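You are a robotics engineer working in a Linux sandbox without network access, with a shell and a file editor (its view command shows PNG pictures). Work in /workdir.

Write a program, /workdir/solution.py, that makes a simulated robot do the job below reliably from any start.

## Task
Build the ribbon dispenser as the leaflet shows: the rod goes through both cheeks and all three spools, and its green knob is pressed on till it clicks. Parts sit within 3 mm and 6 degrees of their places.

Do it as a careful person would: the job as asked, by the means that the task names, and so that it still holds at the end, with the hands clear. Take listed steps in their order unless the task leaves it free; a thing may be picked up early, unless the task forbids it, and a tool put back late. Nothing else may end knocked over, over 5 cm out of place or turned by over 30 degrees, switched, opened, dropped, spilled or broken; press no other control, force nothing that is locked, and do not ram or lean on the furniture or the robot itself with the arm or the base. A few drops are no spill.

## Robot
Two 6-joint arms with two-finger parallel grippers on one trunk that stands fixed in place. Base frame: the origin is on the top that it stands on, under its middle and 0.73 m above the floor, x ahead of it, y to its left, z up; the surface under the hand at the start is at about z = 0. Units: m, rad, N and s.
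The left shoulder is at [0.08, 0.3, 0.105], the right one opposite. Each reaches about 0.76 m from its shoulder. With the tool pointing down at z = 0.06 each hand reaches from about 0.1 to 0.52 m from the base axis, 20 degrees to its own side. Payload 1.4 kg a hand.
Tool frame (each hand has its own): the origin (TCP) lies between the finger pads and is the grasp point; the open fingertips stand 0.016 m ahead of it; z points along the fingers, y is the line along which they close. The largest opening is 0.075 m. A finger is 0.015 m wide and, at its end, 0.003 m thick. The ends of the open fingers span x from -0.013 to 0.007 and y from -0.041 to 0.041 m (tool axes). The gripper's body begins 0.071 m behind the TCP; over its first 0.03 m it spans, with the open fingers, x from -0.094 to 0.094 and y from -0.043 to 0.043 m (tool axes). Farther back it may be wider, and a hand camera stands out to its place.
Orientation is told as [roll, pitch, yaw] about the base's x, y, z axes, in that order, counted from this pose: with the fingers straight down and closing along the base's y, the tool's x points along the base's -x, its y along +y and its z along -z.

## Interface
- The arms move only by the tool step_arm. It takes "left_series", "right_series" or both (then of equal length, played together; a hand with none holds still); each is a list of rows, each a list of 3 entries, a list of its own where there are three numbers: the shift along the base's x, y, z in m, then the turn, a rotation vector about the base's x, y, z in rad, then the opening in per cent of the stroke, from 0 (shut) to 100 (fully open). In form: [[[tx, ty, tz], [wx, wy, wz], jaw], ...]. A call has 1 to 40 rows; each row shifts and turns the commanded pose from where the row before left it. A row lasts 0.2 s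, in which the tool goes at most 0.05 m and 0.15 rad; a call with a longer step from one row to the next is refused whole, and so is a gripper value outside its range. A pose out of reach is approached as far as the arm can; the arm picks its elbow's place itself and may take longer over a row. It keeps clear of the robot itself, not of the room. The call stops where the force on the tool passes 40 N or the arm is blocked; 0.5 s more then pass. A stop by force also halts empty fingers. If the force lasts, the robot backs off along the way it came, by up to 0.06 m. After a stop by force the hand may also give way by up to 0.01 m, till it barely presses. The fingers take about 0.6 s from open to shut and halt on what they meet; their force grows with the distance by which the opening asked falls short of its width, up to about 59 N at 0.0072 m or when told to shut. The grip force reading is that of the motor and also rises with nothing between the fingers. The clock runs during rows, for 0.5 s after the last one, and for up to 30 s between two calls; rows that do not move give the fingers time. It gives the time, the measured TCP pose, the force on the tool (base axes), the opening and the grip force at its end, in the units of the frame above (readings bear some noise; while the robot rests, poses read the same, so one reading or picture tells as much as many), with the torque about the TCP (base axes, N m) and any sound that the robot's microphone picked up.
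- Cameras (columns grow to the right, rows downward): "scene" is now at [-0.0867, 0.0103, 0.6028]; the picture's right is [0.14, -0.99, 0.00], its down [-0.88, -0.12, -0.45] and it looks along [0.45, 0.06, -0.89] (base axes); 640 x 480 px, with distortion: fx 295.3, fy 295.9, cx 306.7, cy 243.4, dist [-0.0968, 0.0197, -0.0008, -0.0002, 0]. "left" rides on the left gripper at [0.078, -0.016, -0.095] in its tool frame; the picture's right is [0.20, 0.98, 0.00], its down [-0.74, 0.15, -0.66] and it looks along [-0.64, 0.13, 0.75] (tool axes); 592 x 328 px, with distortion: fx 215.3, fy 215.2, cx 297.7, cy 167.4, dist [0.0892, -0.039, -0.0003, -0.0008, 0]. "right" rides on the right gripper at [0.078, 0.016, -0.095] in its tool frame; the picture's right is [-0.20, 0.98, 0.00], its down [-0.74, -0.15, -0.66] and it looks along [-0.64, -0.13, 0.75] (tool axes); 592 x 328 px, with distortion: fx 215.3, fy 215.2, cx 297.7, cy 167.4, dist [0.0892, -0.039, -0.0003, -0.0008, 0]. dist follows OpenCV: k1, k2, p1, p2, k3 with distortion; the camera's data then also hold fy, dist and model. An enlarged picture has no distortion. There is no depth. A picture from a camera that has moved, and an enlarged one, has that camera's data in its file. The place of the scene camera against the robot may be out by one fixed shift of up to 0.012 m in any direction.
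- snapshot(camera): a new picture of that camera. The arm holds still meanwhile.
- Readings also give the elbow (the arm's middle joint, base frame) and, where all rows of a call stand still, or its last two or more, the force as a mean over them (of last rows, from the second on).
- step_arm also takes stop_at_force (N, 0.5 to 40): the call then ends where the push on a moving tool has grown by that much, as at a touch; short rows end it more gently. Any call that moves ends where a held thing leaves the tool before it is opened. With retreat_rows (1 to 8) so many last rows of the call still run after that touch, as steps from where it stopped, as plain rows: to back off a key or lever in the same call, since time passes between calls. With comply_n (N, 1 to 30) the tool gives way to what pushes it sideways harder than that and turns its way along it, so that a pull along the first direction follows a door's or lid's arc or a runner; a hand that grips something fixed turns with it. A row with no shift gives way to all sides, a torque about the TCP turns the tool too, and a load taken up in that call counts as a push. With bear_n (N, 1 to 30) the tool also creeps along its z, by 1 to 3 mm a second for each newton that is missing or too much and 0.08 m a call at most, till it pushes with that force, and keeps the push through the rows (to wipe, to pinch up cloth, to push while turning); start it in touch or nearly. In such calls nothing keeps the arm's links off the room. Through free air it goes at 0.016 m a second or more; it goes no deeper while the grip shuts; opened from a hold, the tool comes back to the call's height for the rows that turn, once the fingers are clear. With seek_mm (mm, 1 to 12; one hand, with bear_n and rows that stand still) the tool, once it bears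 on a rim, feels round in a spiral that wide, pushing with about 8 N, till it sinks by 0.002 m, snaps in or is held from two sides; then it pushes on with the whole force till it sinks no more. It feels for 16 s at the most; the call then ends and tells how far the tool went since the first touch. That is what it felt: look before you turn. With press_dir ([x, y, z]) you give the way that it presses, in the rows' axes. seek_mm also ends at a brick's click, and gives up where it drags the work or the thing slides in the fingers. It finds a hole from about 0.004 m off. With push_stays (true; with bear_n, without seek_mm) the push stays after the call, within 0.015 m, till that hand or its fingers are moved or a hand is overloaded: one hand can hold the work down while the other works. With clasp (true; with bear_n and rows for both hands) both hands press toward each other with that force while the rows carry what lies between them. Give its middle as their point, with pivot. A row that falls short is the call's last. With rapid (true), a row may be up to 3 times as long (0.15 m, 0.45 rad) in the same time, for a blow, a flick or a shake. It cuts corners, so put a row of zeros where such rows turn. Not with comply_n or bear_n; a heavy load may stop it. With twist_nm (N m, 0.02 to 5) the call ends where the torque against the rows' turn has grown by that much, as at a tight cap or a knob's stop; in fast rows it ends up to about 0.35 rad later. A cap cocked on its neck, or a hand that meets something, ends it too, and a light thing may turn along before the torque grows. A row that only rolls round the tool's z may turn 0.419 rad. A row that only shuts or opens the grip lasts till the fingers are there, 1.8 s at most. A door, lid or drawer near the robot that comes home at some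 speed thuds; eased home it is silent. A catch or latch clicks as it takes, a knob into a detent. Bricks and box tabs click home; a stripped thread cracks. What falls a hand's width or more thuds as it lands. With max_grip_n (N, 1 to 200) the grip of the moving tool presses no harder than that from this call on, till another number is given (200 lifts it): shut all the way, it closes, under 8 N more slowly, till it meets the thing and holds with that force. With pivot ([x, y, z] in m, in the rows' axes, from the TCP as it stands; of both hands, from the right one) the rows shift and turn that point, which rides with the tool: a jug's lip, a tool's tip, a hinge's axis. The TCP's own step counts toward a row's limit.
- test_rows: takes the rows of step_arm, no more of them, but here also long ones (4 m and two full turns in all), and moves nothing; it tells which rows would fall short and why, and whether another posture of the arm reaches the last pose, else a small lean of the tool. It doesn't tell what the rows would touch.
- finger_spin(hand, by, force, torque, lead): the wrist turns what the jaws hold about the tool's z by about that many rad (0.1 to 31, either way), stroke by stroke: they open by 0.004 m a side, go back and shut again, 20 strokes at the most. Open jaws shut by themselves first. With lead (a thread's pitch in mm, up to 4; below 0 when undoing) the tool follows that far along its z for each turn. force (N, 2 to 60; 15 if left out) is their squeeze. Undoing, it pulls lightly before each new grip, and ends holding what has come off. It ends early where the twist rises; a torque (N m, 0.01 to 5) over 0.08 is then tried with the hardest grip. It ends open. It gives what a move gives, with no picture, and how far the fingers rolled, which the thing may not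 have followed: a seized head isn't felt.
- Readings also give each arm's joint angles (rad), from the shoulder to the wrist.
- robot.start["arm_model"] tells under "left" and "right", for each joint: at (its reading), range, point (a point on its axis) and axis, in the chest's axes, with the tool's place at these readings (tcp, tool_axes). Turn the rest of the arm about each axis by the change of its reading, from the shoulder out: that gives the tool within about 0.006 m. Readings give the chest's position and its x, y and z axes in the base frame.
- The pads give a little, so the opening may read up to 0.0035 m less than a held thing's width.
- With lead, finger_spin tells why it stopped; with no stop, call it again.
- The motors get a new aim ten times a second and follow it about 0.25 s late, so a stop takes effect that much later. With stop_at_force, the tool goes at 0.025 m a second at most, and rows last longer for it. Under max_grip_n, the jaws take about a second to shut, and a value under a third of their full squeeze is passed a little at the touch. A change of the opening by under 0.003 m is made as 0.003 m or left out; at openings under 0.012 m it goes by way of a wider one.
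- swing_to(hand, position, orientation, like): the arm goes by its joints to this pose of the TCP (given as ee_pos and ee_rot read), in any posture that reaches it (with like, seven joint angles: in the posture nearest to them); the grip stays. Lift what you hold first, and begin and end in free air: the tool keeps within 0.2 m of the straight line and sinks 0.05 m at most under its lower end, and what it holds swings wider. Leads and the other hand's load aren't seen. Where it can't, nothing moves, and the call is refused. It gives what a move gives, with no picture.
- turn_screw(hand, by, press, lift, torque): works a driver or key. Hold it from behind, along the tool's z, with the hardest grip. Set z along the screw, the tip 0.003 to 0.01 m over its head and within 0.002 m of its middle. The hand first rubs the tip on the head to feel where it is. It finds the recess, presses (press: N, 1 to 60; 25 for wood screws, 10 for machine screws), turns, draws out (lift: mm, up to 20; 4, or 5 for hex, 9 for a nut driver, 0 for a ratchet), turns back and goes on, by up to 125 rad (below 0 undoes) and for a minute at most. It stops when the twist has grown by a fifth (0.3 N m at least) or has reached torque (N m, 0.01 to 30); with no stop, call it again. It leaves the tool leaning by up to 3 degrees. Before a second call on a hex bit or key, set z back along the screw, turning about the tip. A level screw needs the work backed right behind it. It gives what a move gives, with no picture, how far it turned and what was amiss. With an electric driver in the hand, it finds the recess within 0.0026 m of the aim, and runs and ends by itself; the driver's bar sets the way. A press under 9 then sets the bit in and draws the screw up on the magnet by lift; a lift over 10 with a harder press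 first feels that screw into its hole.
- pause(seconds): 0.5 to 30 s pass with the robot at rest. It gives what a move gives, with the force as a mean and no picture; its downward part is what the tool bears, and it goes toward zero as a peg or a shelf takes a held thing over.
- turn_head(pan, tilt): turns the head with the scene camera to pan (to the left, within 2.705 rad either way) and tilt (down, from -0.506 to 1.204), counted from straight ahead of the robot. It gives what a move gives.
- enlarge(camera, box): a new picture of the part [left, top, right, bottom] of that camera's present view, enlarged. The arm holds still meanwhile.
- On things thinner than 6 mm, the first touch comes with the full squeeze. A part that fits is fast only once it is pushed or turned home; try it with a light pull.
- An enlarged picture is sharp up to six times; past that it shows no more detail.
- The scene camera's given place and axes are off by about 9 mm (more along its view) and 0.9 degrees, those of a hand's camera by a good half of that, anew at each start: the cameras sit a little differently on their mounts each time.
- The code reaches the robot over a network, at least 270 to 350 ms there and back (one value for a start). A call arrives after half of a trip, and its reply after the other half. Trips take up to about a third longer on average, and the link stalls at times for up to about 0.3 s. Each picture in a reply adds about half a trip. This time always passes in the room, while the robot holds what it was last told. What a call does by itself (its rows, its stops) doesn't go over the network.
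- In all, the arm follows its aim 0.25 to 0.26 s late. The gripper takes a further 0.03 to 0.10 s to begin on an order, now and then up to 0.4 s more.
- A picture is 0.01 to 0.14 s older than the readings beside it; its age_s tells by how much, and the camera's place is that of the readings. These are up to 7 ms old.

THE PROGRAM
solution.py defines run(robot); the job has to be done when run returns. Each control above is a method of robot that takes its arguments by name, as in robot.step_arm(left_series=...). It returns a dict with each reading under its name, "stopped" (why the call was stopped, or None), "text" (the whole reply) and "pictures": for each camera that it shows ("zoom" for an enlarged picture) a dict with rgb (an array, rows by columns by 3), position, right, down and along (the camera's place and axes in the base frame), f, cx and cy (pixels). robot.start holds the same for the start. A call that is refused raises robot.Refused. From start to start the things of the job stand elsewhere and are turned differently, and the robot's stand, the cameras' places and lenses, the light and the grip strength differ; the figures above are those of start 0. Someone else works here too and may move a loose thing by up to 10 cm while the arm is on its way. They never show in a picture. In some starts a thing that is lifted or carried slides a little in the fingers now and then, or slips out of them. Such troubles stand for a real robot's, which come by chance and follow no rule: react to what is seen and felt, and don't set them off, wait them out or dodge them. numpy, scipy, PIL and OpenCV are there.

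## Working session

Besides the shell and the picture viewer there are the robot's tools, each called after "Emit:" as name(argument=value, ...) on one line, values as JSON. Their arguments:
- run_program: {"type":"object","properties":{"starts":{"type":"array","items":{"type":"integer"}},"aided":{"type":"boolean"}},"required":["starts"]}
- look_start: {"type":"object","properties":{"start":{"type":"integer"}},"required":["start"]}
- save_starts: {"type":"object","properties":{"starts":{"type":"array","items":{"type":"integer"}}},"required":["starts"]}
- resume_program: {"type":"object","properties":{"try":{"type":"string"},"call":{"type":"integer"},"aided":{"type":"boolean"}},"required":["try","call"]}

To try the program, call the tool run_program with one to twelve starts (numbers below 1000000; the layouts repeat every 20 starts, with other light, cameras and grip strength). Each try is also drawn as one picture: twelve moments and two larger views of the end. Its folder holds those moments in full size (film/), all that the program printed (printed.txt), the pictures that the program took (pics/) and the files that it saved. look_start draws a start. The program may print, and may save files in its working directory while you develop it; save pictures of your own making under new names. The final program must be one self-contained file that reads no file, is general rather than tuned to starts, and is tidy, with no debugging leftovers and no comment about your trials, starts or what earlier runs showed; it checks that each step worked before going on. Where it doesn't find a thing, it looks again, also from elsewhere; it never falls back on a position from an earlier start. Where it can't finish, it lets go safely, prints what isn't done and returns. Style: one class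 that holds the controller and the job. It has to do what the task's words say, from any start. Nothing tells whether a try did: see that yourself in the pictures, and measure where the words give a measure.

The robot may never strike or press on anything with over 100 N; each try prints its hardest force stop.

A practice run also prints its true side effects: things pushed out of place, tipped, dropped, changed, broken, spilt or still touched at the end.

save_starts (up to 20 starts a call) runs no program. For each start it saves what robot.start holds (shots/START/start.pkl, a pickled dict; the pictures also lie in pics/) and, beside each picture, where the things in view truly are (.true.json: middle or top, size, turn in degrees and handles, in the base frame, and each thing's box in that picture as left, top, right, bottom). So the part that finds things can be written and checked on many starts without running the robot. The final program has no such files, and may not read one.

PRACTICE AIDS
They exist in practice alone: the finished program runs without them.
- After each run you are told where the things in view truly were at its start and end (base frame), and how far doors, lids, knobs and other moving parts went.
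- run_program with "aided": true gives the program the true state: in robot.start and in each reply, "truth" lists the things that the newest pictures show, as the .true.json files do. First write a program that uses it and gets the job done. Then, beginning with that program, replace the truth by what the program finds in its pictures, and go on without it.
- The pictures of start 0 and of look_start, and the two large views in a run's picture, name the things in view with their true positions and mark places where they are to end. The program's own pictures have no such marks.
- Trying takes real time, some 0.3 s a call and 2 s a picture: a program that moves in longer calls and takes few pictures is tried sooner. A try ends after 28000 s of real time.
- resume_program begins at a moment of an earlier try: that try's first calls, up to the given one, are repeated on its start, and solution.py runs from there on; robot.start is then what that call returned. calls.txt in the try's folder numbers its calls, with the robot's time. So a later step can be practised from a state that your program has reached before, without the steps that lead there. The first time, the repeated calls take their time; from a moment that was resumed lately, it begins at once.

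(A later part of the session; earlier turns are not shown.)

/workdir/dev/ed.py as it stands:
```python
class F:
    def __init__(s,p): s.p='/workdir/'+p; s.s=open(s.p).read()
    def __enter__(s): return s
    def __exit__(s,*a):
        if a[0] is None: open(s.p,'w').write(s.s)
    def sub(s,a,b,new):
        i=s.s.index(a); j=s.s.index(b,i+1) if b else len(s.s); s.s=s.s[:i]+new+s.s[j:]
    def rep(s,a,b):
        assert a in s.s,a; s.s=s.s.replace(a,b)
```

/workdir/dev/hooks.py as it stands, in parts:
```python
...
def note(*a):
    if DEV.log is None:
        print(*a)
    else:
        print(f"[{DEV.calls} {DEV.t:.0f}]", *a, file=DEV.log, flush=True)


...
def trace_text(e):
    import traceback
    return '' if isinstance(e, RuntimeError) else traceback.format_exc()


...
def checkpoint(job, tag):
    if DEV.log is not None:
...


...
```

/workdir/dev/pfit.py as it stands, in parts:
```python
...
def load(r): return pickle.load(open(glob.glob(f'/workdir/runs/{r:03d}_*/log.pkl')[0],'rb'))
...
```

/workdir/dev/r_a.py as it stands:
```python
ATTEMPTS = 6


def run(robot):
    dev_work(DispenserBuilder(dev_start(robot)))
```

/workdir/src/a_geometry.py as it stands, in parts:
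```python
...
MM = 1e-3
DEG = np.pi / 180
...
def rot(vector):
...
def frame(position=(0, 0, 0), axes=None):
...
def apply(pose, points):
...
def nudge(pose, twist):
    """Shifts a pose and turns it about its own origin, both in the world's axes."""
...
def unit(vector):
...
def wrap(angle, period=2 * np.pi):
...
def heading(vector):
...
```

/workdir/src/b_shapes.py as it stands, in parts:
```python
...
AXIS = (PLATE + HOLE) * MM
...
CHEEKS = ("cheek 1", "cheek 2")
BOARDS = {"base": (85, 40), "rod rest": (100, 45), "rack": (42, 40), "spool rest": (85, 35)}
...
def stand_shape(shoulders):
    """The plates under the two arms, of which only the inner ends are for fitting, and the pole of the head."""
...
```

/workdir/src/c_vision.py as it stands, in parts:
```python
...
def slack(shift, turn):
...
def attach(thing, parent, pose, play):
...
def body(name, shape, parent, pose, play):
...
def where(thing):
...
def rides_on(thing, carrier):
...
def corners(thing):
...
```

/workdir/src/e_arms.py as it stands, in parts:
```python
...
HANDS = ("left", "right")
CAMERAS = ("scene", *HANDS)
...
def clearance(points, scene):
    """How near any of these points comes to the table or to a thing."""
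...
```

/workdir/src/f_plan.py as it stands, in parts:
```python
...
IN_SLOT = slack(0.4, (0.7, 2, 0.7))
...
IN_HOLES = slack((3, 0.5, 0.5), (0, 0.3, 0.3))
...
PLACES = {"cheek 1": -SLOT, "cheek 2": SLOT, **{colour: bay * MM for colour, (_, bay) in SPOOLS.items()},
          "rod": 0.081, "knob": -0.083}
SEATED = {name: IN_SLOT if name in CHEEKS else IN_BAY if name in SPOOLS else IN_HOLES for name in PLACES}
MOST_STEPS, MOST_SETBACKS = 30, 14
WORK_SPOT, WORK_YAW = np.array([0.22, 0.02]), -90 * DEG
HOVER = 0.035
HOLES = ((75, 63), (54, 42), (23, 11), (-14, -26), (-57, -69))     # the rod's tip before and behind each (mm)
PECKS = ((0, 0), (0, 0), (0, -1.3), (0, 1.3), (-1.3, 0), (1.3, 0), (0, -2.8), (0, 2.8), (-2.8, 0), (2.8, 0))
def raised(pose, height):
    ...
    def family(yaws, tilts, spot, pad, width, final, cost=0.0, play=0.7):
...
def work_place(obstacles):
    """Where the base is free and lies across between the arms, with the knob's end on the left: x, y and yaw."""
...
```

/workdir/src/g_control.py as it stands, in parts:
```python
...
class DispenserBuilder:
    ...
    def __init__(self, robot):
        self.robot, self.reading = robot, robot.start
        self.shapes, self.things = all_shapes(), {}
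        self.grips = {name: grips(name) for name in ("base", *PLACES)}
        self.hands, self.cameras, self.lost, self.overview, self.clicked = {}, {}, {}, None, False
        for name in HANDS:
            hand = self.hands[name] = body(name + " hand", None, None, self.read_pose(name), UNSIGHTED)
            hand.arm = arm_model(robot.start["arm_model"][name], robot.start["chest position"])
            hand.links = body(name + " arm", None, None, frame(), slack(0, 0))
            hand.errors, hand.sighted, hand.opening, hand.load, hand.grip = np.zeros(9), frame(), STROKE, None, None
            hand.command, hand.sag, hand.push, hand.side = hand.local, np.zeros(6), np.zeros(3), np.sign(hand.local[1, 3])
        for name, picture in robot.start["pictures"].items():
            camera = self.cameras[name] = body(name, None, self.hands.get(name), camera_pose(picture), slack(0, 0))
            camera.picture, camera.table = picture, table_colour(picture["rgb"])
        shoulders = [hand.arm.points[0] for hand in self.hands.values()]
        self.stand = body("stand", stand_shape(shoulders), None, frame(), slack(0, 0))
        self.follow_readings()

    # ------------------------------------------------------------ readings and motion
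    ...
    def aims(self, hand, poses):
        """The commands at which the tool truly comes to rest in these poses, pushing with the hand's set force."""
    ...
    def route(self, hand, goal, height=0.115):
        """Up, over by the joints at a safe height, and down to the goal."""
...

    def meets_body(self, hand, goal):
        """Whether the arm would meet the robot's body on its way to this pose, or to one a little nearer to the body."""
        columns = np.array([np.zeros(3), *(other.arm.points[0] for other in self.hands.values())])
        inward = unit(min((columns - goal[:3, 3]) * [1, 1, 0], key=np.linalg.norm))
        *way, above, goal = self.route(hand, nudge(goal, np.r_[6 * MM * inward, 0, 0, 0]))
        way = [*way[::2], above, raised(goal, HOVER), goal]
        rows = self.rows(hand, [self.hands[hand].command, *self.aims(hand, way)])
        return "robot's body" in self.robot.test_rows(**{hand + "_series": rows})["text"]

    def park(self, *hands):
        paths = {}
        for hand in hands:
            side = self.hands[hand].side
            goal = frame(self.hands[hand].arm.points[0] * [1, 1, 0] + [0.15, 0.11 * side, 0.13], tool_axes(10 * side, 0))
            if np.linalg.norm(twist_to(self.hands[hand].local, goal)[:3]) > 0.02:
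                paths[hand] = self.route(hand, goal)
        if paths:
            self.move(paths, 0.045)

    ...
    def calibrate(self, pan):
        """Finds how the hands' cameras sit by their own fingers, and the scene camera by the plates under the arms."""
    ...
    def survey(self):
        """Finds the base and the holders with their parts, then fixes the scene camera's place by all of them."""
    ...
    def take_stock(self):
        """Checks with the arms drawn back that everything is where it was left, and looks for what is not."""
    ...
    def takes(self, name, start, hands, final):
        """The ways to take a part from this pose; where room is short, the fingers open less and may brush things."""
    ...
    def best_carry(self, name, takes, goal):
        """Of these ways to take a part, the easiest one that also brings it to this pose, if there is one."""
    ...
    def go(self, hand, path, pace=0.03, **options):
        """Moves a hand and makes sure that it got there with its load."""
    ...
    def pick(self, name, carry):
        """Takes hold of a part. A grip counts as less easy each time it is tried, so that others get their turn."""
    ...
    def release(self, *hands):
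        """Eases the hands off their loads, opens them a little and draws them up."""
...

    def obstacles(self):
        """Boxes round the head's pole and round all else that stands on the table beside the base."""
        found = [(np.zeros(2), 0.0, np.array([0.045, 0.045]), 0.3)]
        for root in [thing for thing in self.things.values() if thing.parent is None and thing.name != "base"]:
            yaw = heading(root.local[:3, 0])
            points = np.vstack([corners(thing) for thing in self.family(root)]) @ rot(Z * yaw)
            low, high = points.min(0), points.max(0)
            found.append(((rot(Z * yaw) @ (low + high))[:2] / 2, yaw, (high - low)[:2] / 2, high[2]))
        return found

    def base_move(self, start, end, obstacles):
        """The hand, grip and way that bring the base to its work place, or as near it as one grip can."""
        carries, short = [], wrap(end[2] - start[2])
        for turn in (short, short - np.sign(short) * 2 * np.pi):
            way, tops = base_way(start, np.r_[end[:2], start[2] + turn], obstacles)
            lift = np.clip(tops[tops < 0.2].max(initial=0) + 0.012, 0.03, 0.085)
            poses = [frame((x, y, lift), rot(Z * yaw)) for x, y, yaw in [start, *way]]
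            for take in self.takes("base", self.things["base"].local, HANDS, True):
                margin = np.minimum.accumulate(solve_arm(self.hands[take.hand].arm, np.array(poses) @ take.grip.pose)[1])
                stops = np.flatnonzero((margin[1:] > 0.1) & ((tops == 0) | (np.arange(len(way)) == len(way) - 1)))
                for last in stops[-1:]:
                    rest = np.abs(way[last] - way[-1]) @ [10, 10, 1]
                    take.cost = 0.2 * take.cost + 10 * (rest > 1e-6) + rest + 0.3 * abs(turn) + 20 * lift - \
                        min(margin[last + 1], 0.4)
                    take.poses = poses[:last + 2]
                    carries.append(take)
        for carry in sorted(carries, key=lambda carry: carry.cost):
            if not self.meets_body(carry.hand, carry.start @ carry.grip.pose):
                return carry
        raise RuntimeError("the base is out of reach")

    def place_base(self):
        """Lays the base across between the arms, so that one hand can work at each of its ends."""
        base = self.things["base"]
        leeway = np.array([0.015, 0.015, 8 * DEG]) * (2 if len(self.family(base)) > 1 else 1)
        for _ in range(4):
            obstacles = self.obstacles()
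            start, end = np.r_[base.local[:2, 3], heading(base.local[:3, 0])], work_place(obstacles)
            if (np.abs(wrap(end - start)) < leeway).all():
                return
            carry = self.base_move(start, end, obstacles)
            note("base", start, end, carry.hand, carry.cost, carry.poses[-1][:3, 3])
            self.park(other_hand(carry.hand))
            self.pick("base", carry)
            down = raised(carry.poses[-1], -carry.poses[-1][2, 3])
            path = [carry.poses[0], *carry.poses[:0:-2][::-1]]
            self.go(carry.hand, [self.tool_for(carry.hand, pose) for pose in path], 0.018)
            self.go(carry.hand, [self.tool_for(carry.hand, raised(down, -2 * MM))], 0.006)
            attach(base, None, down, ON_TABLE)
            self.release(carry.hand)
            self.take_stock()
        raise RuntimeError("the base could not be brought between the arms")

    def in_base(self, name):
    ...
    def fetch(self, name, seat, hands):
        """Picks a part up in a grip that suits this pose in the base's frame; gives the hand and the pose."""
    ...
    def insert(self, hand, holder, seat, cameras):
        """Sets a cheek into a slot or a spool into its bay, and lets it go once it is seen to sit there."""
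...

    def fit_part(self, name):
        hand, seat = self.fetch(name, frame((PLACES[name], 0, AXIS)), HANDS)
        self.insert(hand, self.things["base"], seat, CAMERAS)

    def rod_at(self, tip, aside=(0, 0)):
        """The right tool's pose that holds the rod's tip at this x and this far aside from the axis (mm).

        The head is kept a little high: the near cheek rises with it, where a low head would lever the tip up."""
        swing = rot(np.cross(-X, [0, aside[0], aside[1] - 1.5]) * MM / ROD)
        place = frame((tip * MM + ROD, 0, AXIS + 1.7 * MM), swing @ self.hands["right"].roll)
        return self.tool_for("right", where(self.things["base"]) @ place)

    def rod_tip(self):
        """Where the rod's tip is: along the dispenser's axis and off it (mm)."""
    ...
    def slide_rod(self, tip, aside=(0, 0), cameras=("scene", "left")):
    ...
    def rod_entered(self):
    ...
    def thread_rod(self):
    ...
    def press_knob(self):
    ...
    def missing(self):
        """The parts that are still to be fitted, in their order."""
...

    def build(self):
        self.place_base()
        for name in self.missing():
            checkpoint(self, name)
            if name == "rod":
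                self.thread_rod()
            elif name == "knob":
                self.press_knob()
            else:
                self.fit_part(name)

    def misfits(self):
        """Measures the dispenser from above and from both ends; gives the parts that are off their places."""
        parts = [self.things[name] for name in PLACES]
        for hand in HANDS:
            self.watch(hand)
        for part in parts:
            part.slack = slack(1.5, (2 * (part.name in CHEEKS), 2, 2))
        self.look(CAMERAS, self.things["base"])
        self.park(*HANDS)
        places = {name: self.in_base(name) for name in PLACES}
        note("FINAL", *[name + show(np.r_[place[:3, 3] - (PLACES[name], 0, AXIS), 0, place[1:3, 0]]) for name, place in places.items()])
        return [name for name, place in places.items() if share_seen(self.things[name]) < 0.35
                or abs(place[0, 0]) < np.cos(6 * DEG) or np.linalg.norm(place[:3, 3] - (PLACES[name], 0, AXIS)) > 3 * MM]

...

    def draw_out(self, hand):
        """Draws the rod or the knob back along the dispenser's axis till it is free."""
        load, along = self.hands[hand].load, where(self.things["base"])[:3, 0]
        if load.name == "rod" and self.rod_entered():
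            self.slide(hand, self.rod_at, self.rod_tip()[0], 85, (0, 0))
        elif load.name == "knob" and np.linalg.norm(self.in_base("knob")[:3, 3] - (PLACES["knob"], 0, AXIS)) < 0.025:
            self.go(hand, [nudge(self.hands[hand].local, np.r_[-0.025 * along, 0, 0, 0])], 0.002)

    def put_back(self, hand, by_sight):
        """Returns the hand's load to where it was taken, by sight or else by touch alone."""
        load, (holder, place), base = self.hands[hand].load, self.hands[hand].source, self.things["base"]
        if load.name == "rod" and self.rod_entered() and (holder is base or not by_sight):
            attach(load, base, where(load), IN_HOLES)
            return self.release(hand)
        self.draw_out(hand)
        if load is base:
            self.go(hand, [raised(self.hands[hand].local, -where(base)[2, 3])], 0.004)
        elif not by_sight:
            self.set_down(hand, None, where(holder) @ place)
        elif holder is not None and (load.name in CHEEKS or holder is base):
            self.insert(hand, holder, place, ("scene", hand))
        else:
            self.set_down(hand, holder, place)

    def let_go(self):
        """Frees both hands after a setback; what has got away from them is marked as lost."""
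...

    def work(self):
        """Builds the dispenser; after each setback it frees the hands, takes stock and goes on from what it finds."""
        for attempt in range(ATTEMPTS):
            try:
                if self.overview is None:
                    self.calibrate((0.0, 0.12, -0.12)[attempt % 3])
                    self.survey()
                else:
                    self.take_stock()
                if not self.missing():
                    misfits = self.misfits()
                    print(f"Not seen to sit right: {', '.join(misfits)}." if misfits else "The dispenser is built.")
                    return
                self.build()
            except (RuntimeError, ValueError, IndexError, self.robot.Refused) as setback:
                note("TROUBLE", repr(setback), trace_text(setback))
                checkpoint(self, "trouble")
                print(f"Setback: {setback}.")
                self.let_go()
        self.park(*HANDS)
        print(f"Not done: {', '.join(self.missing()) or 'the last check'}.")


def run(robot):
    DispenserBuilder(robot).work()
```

```bash
cd /workdir && cat > /tmp/e3.py <<'EOF'
from ed import F
with F('src/g_control.py') as f:
    f.rep('''        self.hands, self.cameras, self.lost, self.overview, self.clicked = {}, {}, {}, None, False
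''','''        self.hands, self.cameras, self.lost, self.barred = {}, {}, {}, {}
        self.overview, self.rack_drawn, self.clicked = None, False, False
''')
    f.rep('''        self.stand = body("stand", stand_shape(shoulders), None, frame(), slack(0, 0))
''','''        self.stand = body("stand", stand_shape(shoulders), None, frame(), slack(0, 0))
        self.columns = np.array([np.zeros(3), *shoulders]) * [1, 1, 0]
''')
    f.sub('    def meets_body','    def park','''    def meets_body(self, hand, goal):
        """Whether the arm would meet the robot itself on its way to this pose, or to one a little nearer to its body."""
        key = hand, goal.round(4).tobytes()
        if key not in self.barred:
            inward = unit(min(self.columns - goal[:3, 3] * [1, 1, 0], key=np.linalg.norm))
            *way, above, goal = self.route(hand, nudge(goal, np.r_[6 * MM * inward, 0, 0, 0]))
            way = [*way[::2], above, raised(goal, HOVER), goal]
            rows = self.rows(hand, [self.hands[hand].command, *self.aims(hand, way)])
            self.barred[key] = "would meet" in self.robot.test_rows(**{hand + "_series": rows})["text"]
        return self.barred[key]

''')
    f.sub('    def obstacles(self):','    def base_move','''    def draw_rack_out(self):
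        """Where a cheek stands too near the robot's body to be taken, draws the rack a little away by the other one."""
        rack, cheeks = self.things["rack"], [self.things[name] for name in CHEEKS]

        def room(cheek, shift=0):
            return (np.linalg.norm((self.columns - where(cheek)[:3, 3] - shift)[:, :2], axis=1) - BARRED_ZONES).min()

        if self.rack_drawn or any(cheek.parent is not rack for cheek in cheeks) or min(map(room, cheeks)) > 0:
            return
        outline = apply(raised(rack.local, 0.003), rack.shape.edges[:, :3] * [1.1, 1.1, 1])
        others = [thing for thing in self.things.values() if not rides_on(thing, rack)]
        shifts = [length * rot(Z * yaw * DEG) @ X for length in (0.02, 0.034) for yaw in range(0, 360, 10)]
        shift = max(shifts, key=lambda step: min(room(cheek, step) for cheek in cheeks) +
                    10 * min(clearance(outline + step, others), 0))
        handle = max(cheeks, key=room)
        carry = self.best_carry(handle.name, self.takes(handle.name, where(handle), HANDS, True), where(handle))
        note("RACK", [room(cheek) for cheek in cheeks], shift, [room(cheek, shift) for cheek in cheeks], carry and carry.hand)
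        if carry:
            hand = self.hands[carry.hand]
            self.pick(handle.name, carry)
            attach(handle, rack, rack.local @ hand.source[1], IN_SLOT)
            rack.local = rack.expected = frame(shift) @ rack.local
            hand.load, self.rack_drawn = None, True
            self.go(carry.hand, [frame(shift + MM * Z) @ hand.local], 0.004)
            self.release(carry.hand)
            self.take_stock()

    def obstacles(self, names):
        """Boxes round the head's pole and round those of these things that stand on the table beside the base."""
        found = [(np.zeros(2), 0.0, np.array([0.045, 0.045]), 0.3)]
        for root in [self.things[name] for name in names if self.things[name].parent is None and name != "base"]:
            yaw = heading(root.local[:3, 0])
            points = np.vstack([corners(thing) for thing in self.family(root)]) @ rot(Z * yaw)
            low, high = points.min(0), points.max(0)
            found.append(((rot(Z * yaw) @ (low + high))[:2] / 2, yaw, (high - low)[:2] / 2, high[2]))
        return found

''')
    f.rep('''            obstacles = self.obstacles()
            start, end = np.r_[base.local[:2, 3], heading(base.local[:3, 0])], work_place(obstacles)
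            if (np.abs(wrap(end - start)) < leeway).all():
                return
''','''            obstacles = self.obstacles(self.things)
            start, end = np.r_[base.local[:2, 3], heading(base.local[:3, 0])], work_place(obstacles)
            if any((np.abs(wrap(place - start)) < leeway).all() for place in (end, work_place(self.obstacles(BOARDS)))):
                return
''')
    f.sub('    def build(self):','    def misfits','''    def add_part(self, name):
        self.draw_rack_out()
        self.place_base()
        checkpoint(self, name)
        if name == "rod":
            self.thread_rod()
        elif name == "knob":
            self.press_knob()
        else:
            hand, seat = self.fetch(name, frame((PLACES[name], 0, AXIS)), HANDS)
            self.insert(hand, self.things["base"], seat, CAMERAS)

''')
    f.sub('    def fit_part','    def rod_at','')
    f.sub('    def draw_out','        if load is base:','''    def put_back(self, hand, by_sight):
        """Returns the hand's load to where it was taken, by sight or by touch alone; a rod that is well in stays in."""
        load, (holder, place), base = self.hands[hand].load, self.hands[hand].source, self.things["base"]
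        if load.name == "rod":
            for tip in (42, 63, 85):
                if by_sight and holder is not base and self.rod_entered() and 15 < self.rod_tip()[0] < tip:
                    self.slide_rod(tip, cameras=("scene", hand))
            if self.rod_entered():
                attach(load, base, where(load), IN_HOLES)
                return self.release(hand)
        if load.name == "knob" and np.linalg.norm(self.in_base("knob")[:3, 3] - (PLACES["knob"], 0, AXIS)) < 0.025:
            self.go(hand, [frame(-0.025 * where(base)[:3, 0]) @ self.hands[hand].local], 0.002)
''')
    f.sub('    def work(self):','def run(','''    def work(self):
        """Takes stock and adds the next part, till none is missing; after a setback it first frees the hands."""
        setbacks = 0
        for _ in range(MOST_STEPS):
            try:
                if self.overview is None:
                    self.calibrate((0.0, 0.12, -0.12)[setbacks % 3])
                    self.survey()
                else:
                    self.take_stock()
                if not self.missing():
                    misfits = self.misfits()
                    print(f"Not seen to sit right: {', '.join(misfits)}." if misfits else "The dispenser is built.")
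                    return
                self.add_part(self.missing()[0])
            except (RuntimeError, ValueError, IndexError, self.robot.Refused) as setback:
                note("TROUBLE", repr(setback), trace_text(setback))
                checkpoint(self, "trouble")
                print(f"Setback: {setback}.")
                self.let_go()
                setbacks += 1
                if setbacks == MOST_SETBACKS:
                    break
        self.park(*HANDS)
        print(f"Not done: {', '.join(self.missing()) or 'the last check'}.")


''')
with F('src/f_plan.py') as f:
    f.rep('HOVER = 0.035','HOVER = 0.035\nBARRED_ZONES = np.array([0.11, 0.15, 0.15])     # no hand gets nearer to the head\'s pole or to the two shoulders')
with F('dev/r_a.py') as f: f.rep('ATTEMPTS','MOST_SETBACKS')
with F('dev/t23.py') as f: f.s=f.s.replace('LOOSE','TUMBLED')
EOF
PYTHONPATH=dev python3 /tmp/e3.py; grep -l ATTEMPTS dev/*.py; python3 dev/build.py dev/r_a.py; (OMP_NUM_THREADS=1 python3 dev/t23.py 52,53,54,55 > /tmp/a.txt 2>&1 & OMP_NUM_THREADS=1 python3 dev/t23.py 56,57,58,59 > /tmp/b.txt 2>&1; wait; cat /tmp/a.txt /tmp/b.txt | grep -v "^   " )
```

```text
2036 lines
52 cheek 1 guess 4 [164. 270. 306. 277.  12.] q 0.69 err [-1.89 -0.86  0.41] axis z -89 true tilt 90 7.5s
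52 red guess 0 [12.] q 0.79 err [-1.35 -0.2   0.04] axis z -0 true tilt 90 8.8s
52 rod guess 0 [0.] q 0.86 err [-1.18  0.25  0.07] axis z 2 true tilt 93 24.7s
52 knob guess 0 [4.] q 0.78 err [-0.93 -0.27  0.01] axis z -0 true tilt 90 4.2s
52 yellow guess 0 [13.] q 0.71 err [-0.59 -0.35 -0.42] axis z -46 true tilt 136 8.9s
52 cheek 2 guess 1 [153.  17.] q 0.74 err [-1.88 -1.2   0.9 ] axis z -89 true tilt 90 5.2s
52 blue guess 0 [1.] q 0.74 err [-0.56 -0.48  0.32] axis z -57 true tilt 33 7.9s
53 cheek 1 guess 2 [107. 130.  18.] q 0.67 err [-0.74 -0.69  0.31] axis z -89 true tilt 90 7.1s
53 red guess 0 [9.] q 0.89 err [-0.9  -0.46  0.28] axis z -1 true tilt 90 8.0s
53 rod guess 0 [2.] q 0.70 err [-0.92  0.42  0.02] axis z 3 true tilt 93 28.3s
53 knob guess 0 [4.] q 0.79 err [-1.56  0.65 -0.  ] axis z 0 true tilt 90 4.3s
53 yellow guess 0 [9.] q 0.82 err [-1.41  0.4   0.16] axis z -58 true tilt 32 7.8s
53 cheek 2 guess 0 [5.] q 0.59 err [-35.62   0.33  26.61] axis z 8 true tilt 43 7.7s
53 blue guess 0 [2.] q 0.81 err [-0.84  0.05  0.09] axis z -90 true tilt 180 7.0s
54 cheek 1 guess 0 [147.] q 0.71 err [-27.66 -12.37   8.89] axis z 6 true tilt 0 7.4s
54 red guess 0 [9.] q 0.78 err [ 0.25  0.26 -1.48] axis z -0 true tilt 90 8.5s
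54 rod guess 0 [4.] q 0.51 err [0.86 1.43 1.67] axis z -0 true tilt 90 28.5s
54 knob guess 0 [2.] q 0.87 err [-0.69 -0.39  0.02] axis z 90 true tilt 180 4.2s
54 yellow guess 0 [10.] q 0.73 err [-1.51  0.3  -0.02] axis z -0 true tilt 90 8.4s
54 cheek 2 guess 0 [7.] q 0.73 err [-1.95 -0.84  0.63] axis z -87 true tilt 90 7.3s
54 blue guess 0 [14.] q 0.77 err [ 0.08  0.5  -1.52] axis z -0 true tilt 90 8.1s
55 cheek 1 guess 0 [134.] q 0.62 err [-19.92   2.93   9.14] axis z -6 true tilt 0 7.6s
55 red guess 0 [5.] q 0.73 err [-1.52  1.04  0.45] axis z 2 true tilt 90 7.8s
55 rod guess 0 [2.] q 0.63 err [-4.6   0.44  0.06] axis z 2 true tilt 93 27.9s
55 knob guess 0 [3.] q 0.78 err [-1.11  0.3  -0.02] axis z -0 true tilt 90 4.2s
55 yellow guess 0 [7.] q 0.71 err [-1.   -0.67  0.  ] axis z -0 true tilt 90 7.8s
55 cheek 2 guess 1 [112.   2.] q 0.75 err [-1.24 -0.44  0.55] axis z 0 true tilt 103 6.4s
55 blue guess 0 [16.] q 0.78 err [-1.42 -0.21 -0.21] axis z 8 true tilt 98 7.8s
56 cheek 1 guess 0 [7.] q 0.55 err [-1.37  0.59  0.5 ] axis z 0 true tilt 103 7.6s
56 red guess 0 [11.] q 0.82 err [-1.7  -1.16  0.13] axis z -1 true tilt 90 8.8s
56 rod guess 0 [1.] q 0.55 err [-4.    0.25  0.17] axis z 3 true tilt 93 29.3s
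56 knob guess 0 [3.] q 0.79 err [-0.68  0.28 -0.5 ] axis z 0 true tilt 90 4.7s
56 yellow guess 0 [8.] q 0.58 err [10.66  3.58  0.29] axis z -2 true tilt 90 7.6s
56 cheek 2 guess 0 [17.] q 0.63 err [-1.93 -0.77  0.38] axis z -89 true tilt 90 7.8s
56 blue guess 0 [9.] q 0.94 err [-2.15 -0.66 -0.08] axis z 0 true tilt 90 9.7s
57 cheek 1 guess 2 [ 98. 128.  12.] q 0.70 err [-1.84  0.34  0.41] axis z -89 true tilt 90 7.3s
57 red guess 0 [5.] q 0.56 err [-1.51 -0.12 -0.07] axis z -0 true tilt 90 8.1s
57 rod guess 0 [7.] q 0.53 err [-4.85  9.09  3.13] axis z 8 true tilt 90 33.8s
57 knob guess 0 [7.] q 0.73 err [-1.62 -0.12 -0.02] axis z 0 true tilt 90 4.5s
57 yellow guess 0 [4.] q 0.66 err [-1.74  0.29 -0.06] axis z -0 true tilt 90 8.0s
57 cheek 2 guess 0 [301.] q 0.71 err [-5.93 -3.89 10.17] axis z -0 true tilt 0 7.8s
57 blue guess 0 [17.] q 0.81 err [-1.72  0.26  0.35] axis z -4 true tilt 86 8.6s
58 cheek 1 guess 1 [163.   6.] q 0.74 err [-1.24 -1.25  0.24] axis z -90 true tilt 90 8.3s
58 red guess 0 [8.] q 0.83 err [-1.5  -0.89 -0.06] axis z -0 true tilt 90 9.1s
58 rod guess 0 [1.] q 0.67 err [-0.05 -0.03 -1.15] axis z 3 true tilt 93 31.2s
58 knob guess 0 [4.] q 0.75 err [-0.73 -0.43  0.01] axis z 90 true tilt 180 4.4s
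58 yellow guess 0 [9.] q 0.70 err [-0.59  0.3  -1.56] axis z 0 true tilt 90 9.5s
58 cheek 2 guess 0 [6.] q 0.82 err [-1.41 -0.67  0.33] axis z -1 true tilt 0 7.3s
58 blue guess -1 [] q 0.71 err [-0.98 -0.39 -1.51] axis z -0 true tilt 90 8.7s
59 cheek 1 guess 0 [9.] q 0.77 err [-1.9   0.19  0.48] axis z 0 true tilt 103 6.9s
59 red guess 0 [9.] q 0.77 err [-0.13 -0.17 -1.44] axis z -0 true tilt 90 7.9s
59 rod guess 0 [1.] q 0.75 err [ 0.14 -0.72 -1.42] axis z 3 true tilt 93 26.9s
59 knob guess 0 [7.] q 0.78 err [-1.29 -0.36  0.04] axis z -90 true tilt 0 4.2s
59 yellow guess 0 [13.] q 0.74 err [-0.69  0.32 -1.48] axis z -0 true tilt 90 7.9s
59 cheek 2 guess 2 [117.  60.   4.] q 0.71 err [-5.06 -1.21  3.51] axis z -84 true tilt 90 6.9s
59 blue guess 0 [7.] q 0.80 err [-2.36 -0.81 -0.05] axis z -0 true tilt 90 8.3s
```

```bash
cd /workdir && grep -h "loose" /tmp/a.txt | sed -n '13p;15p;22p'; grep -h " seats " runs/03*/log.txt runs/029*/log.txt | cut -c1-100 | head -40; python3 dev/build.py dev/r_a.py
```

```text
   loose cheek 2 [ 0.59  0.54 -0.52 -0.51  0.51 -0.51 -0.5   0.5 ]
   loose cheek 1 [-0.71  0.71  0.71 -0.71 -0.71  0.7   0.71  0.71]
   loose cheek 1 [ 0.62  0.62 -0.62 -0.62 -0.62  0.62  0.62 -0.62]
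[169 333]    seats blue [np.float64(0.0), np.float64(0.0)]
[188 355]    seats blue [np.float64(0.03), np.float64(0.0)]
[60 86]    seats cheek 1 [np.float64(0.05), np.float64(0.06)]
[107 142]    seats cheek 1 [np.float64(0.24), np.float64(0.62)]
[194 371]    seats rod [np.float64(0.64), np.float64(0.0)]
2036 lines
grep: runs/029*/log.txt: No such file or directory
```

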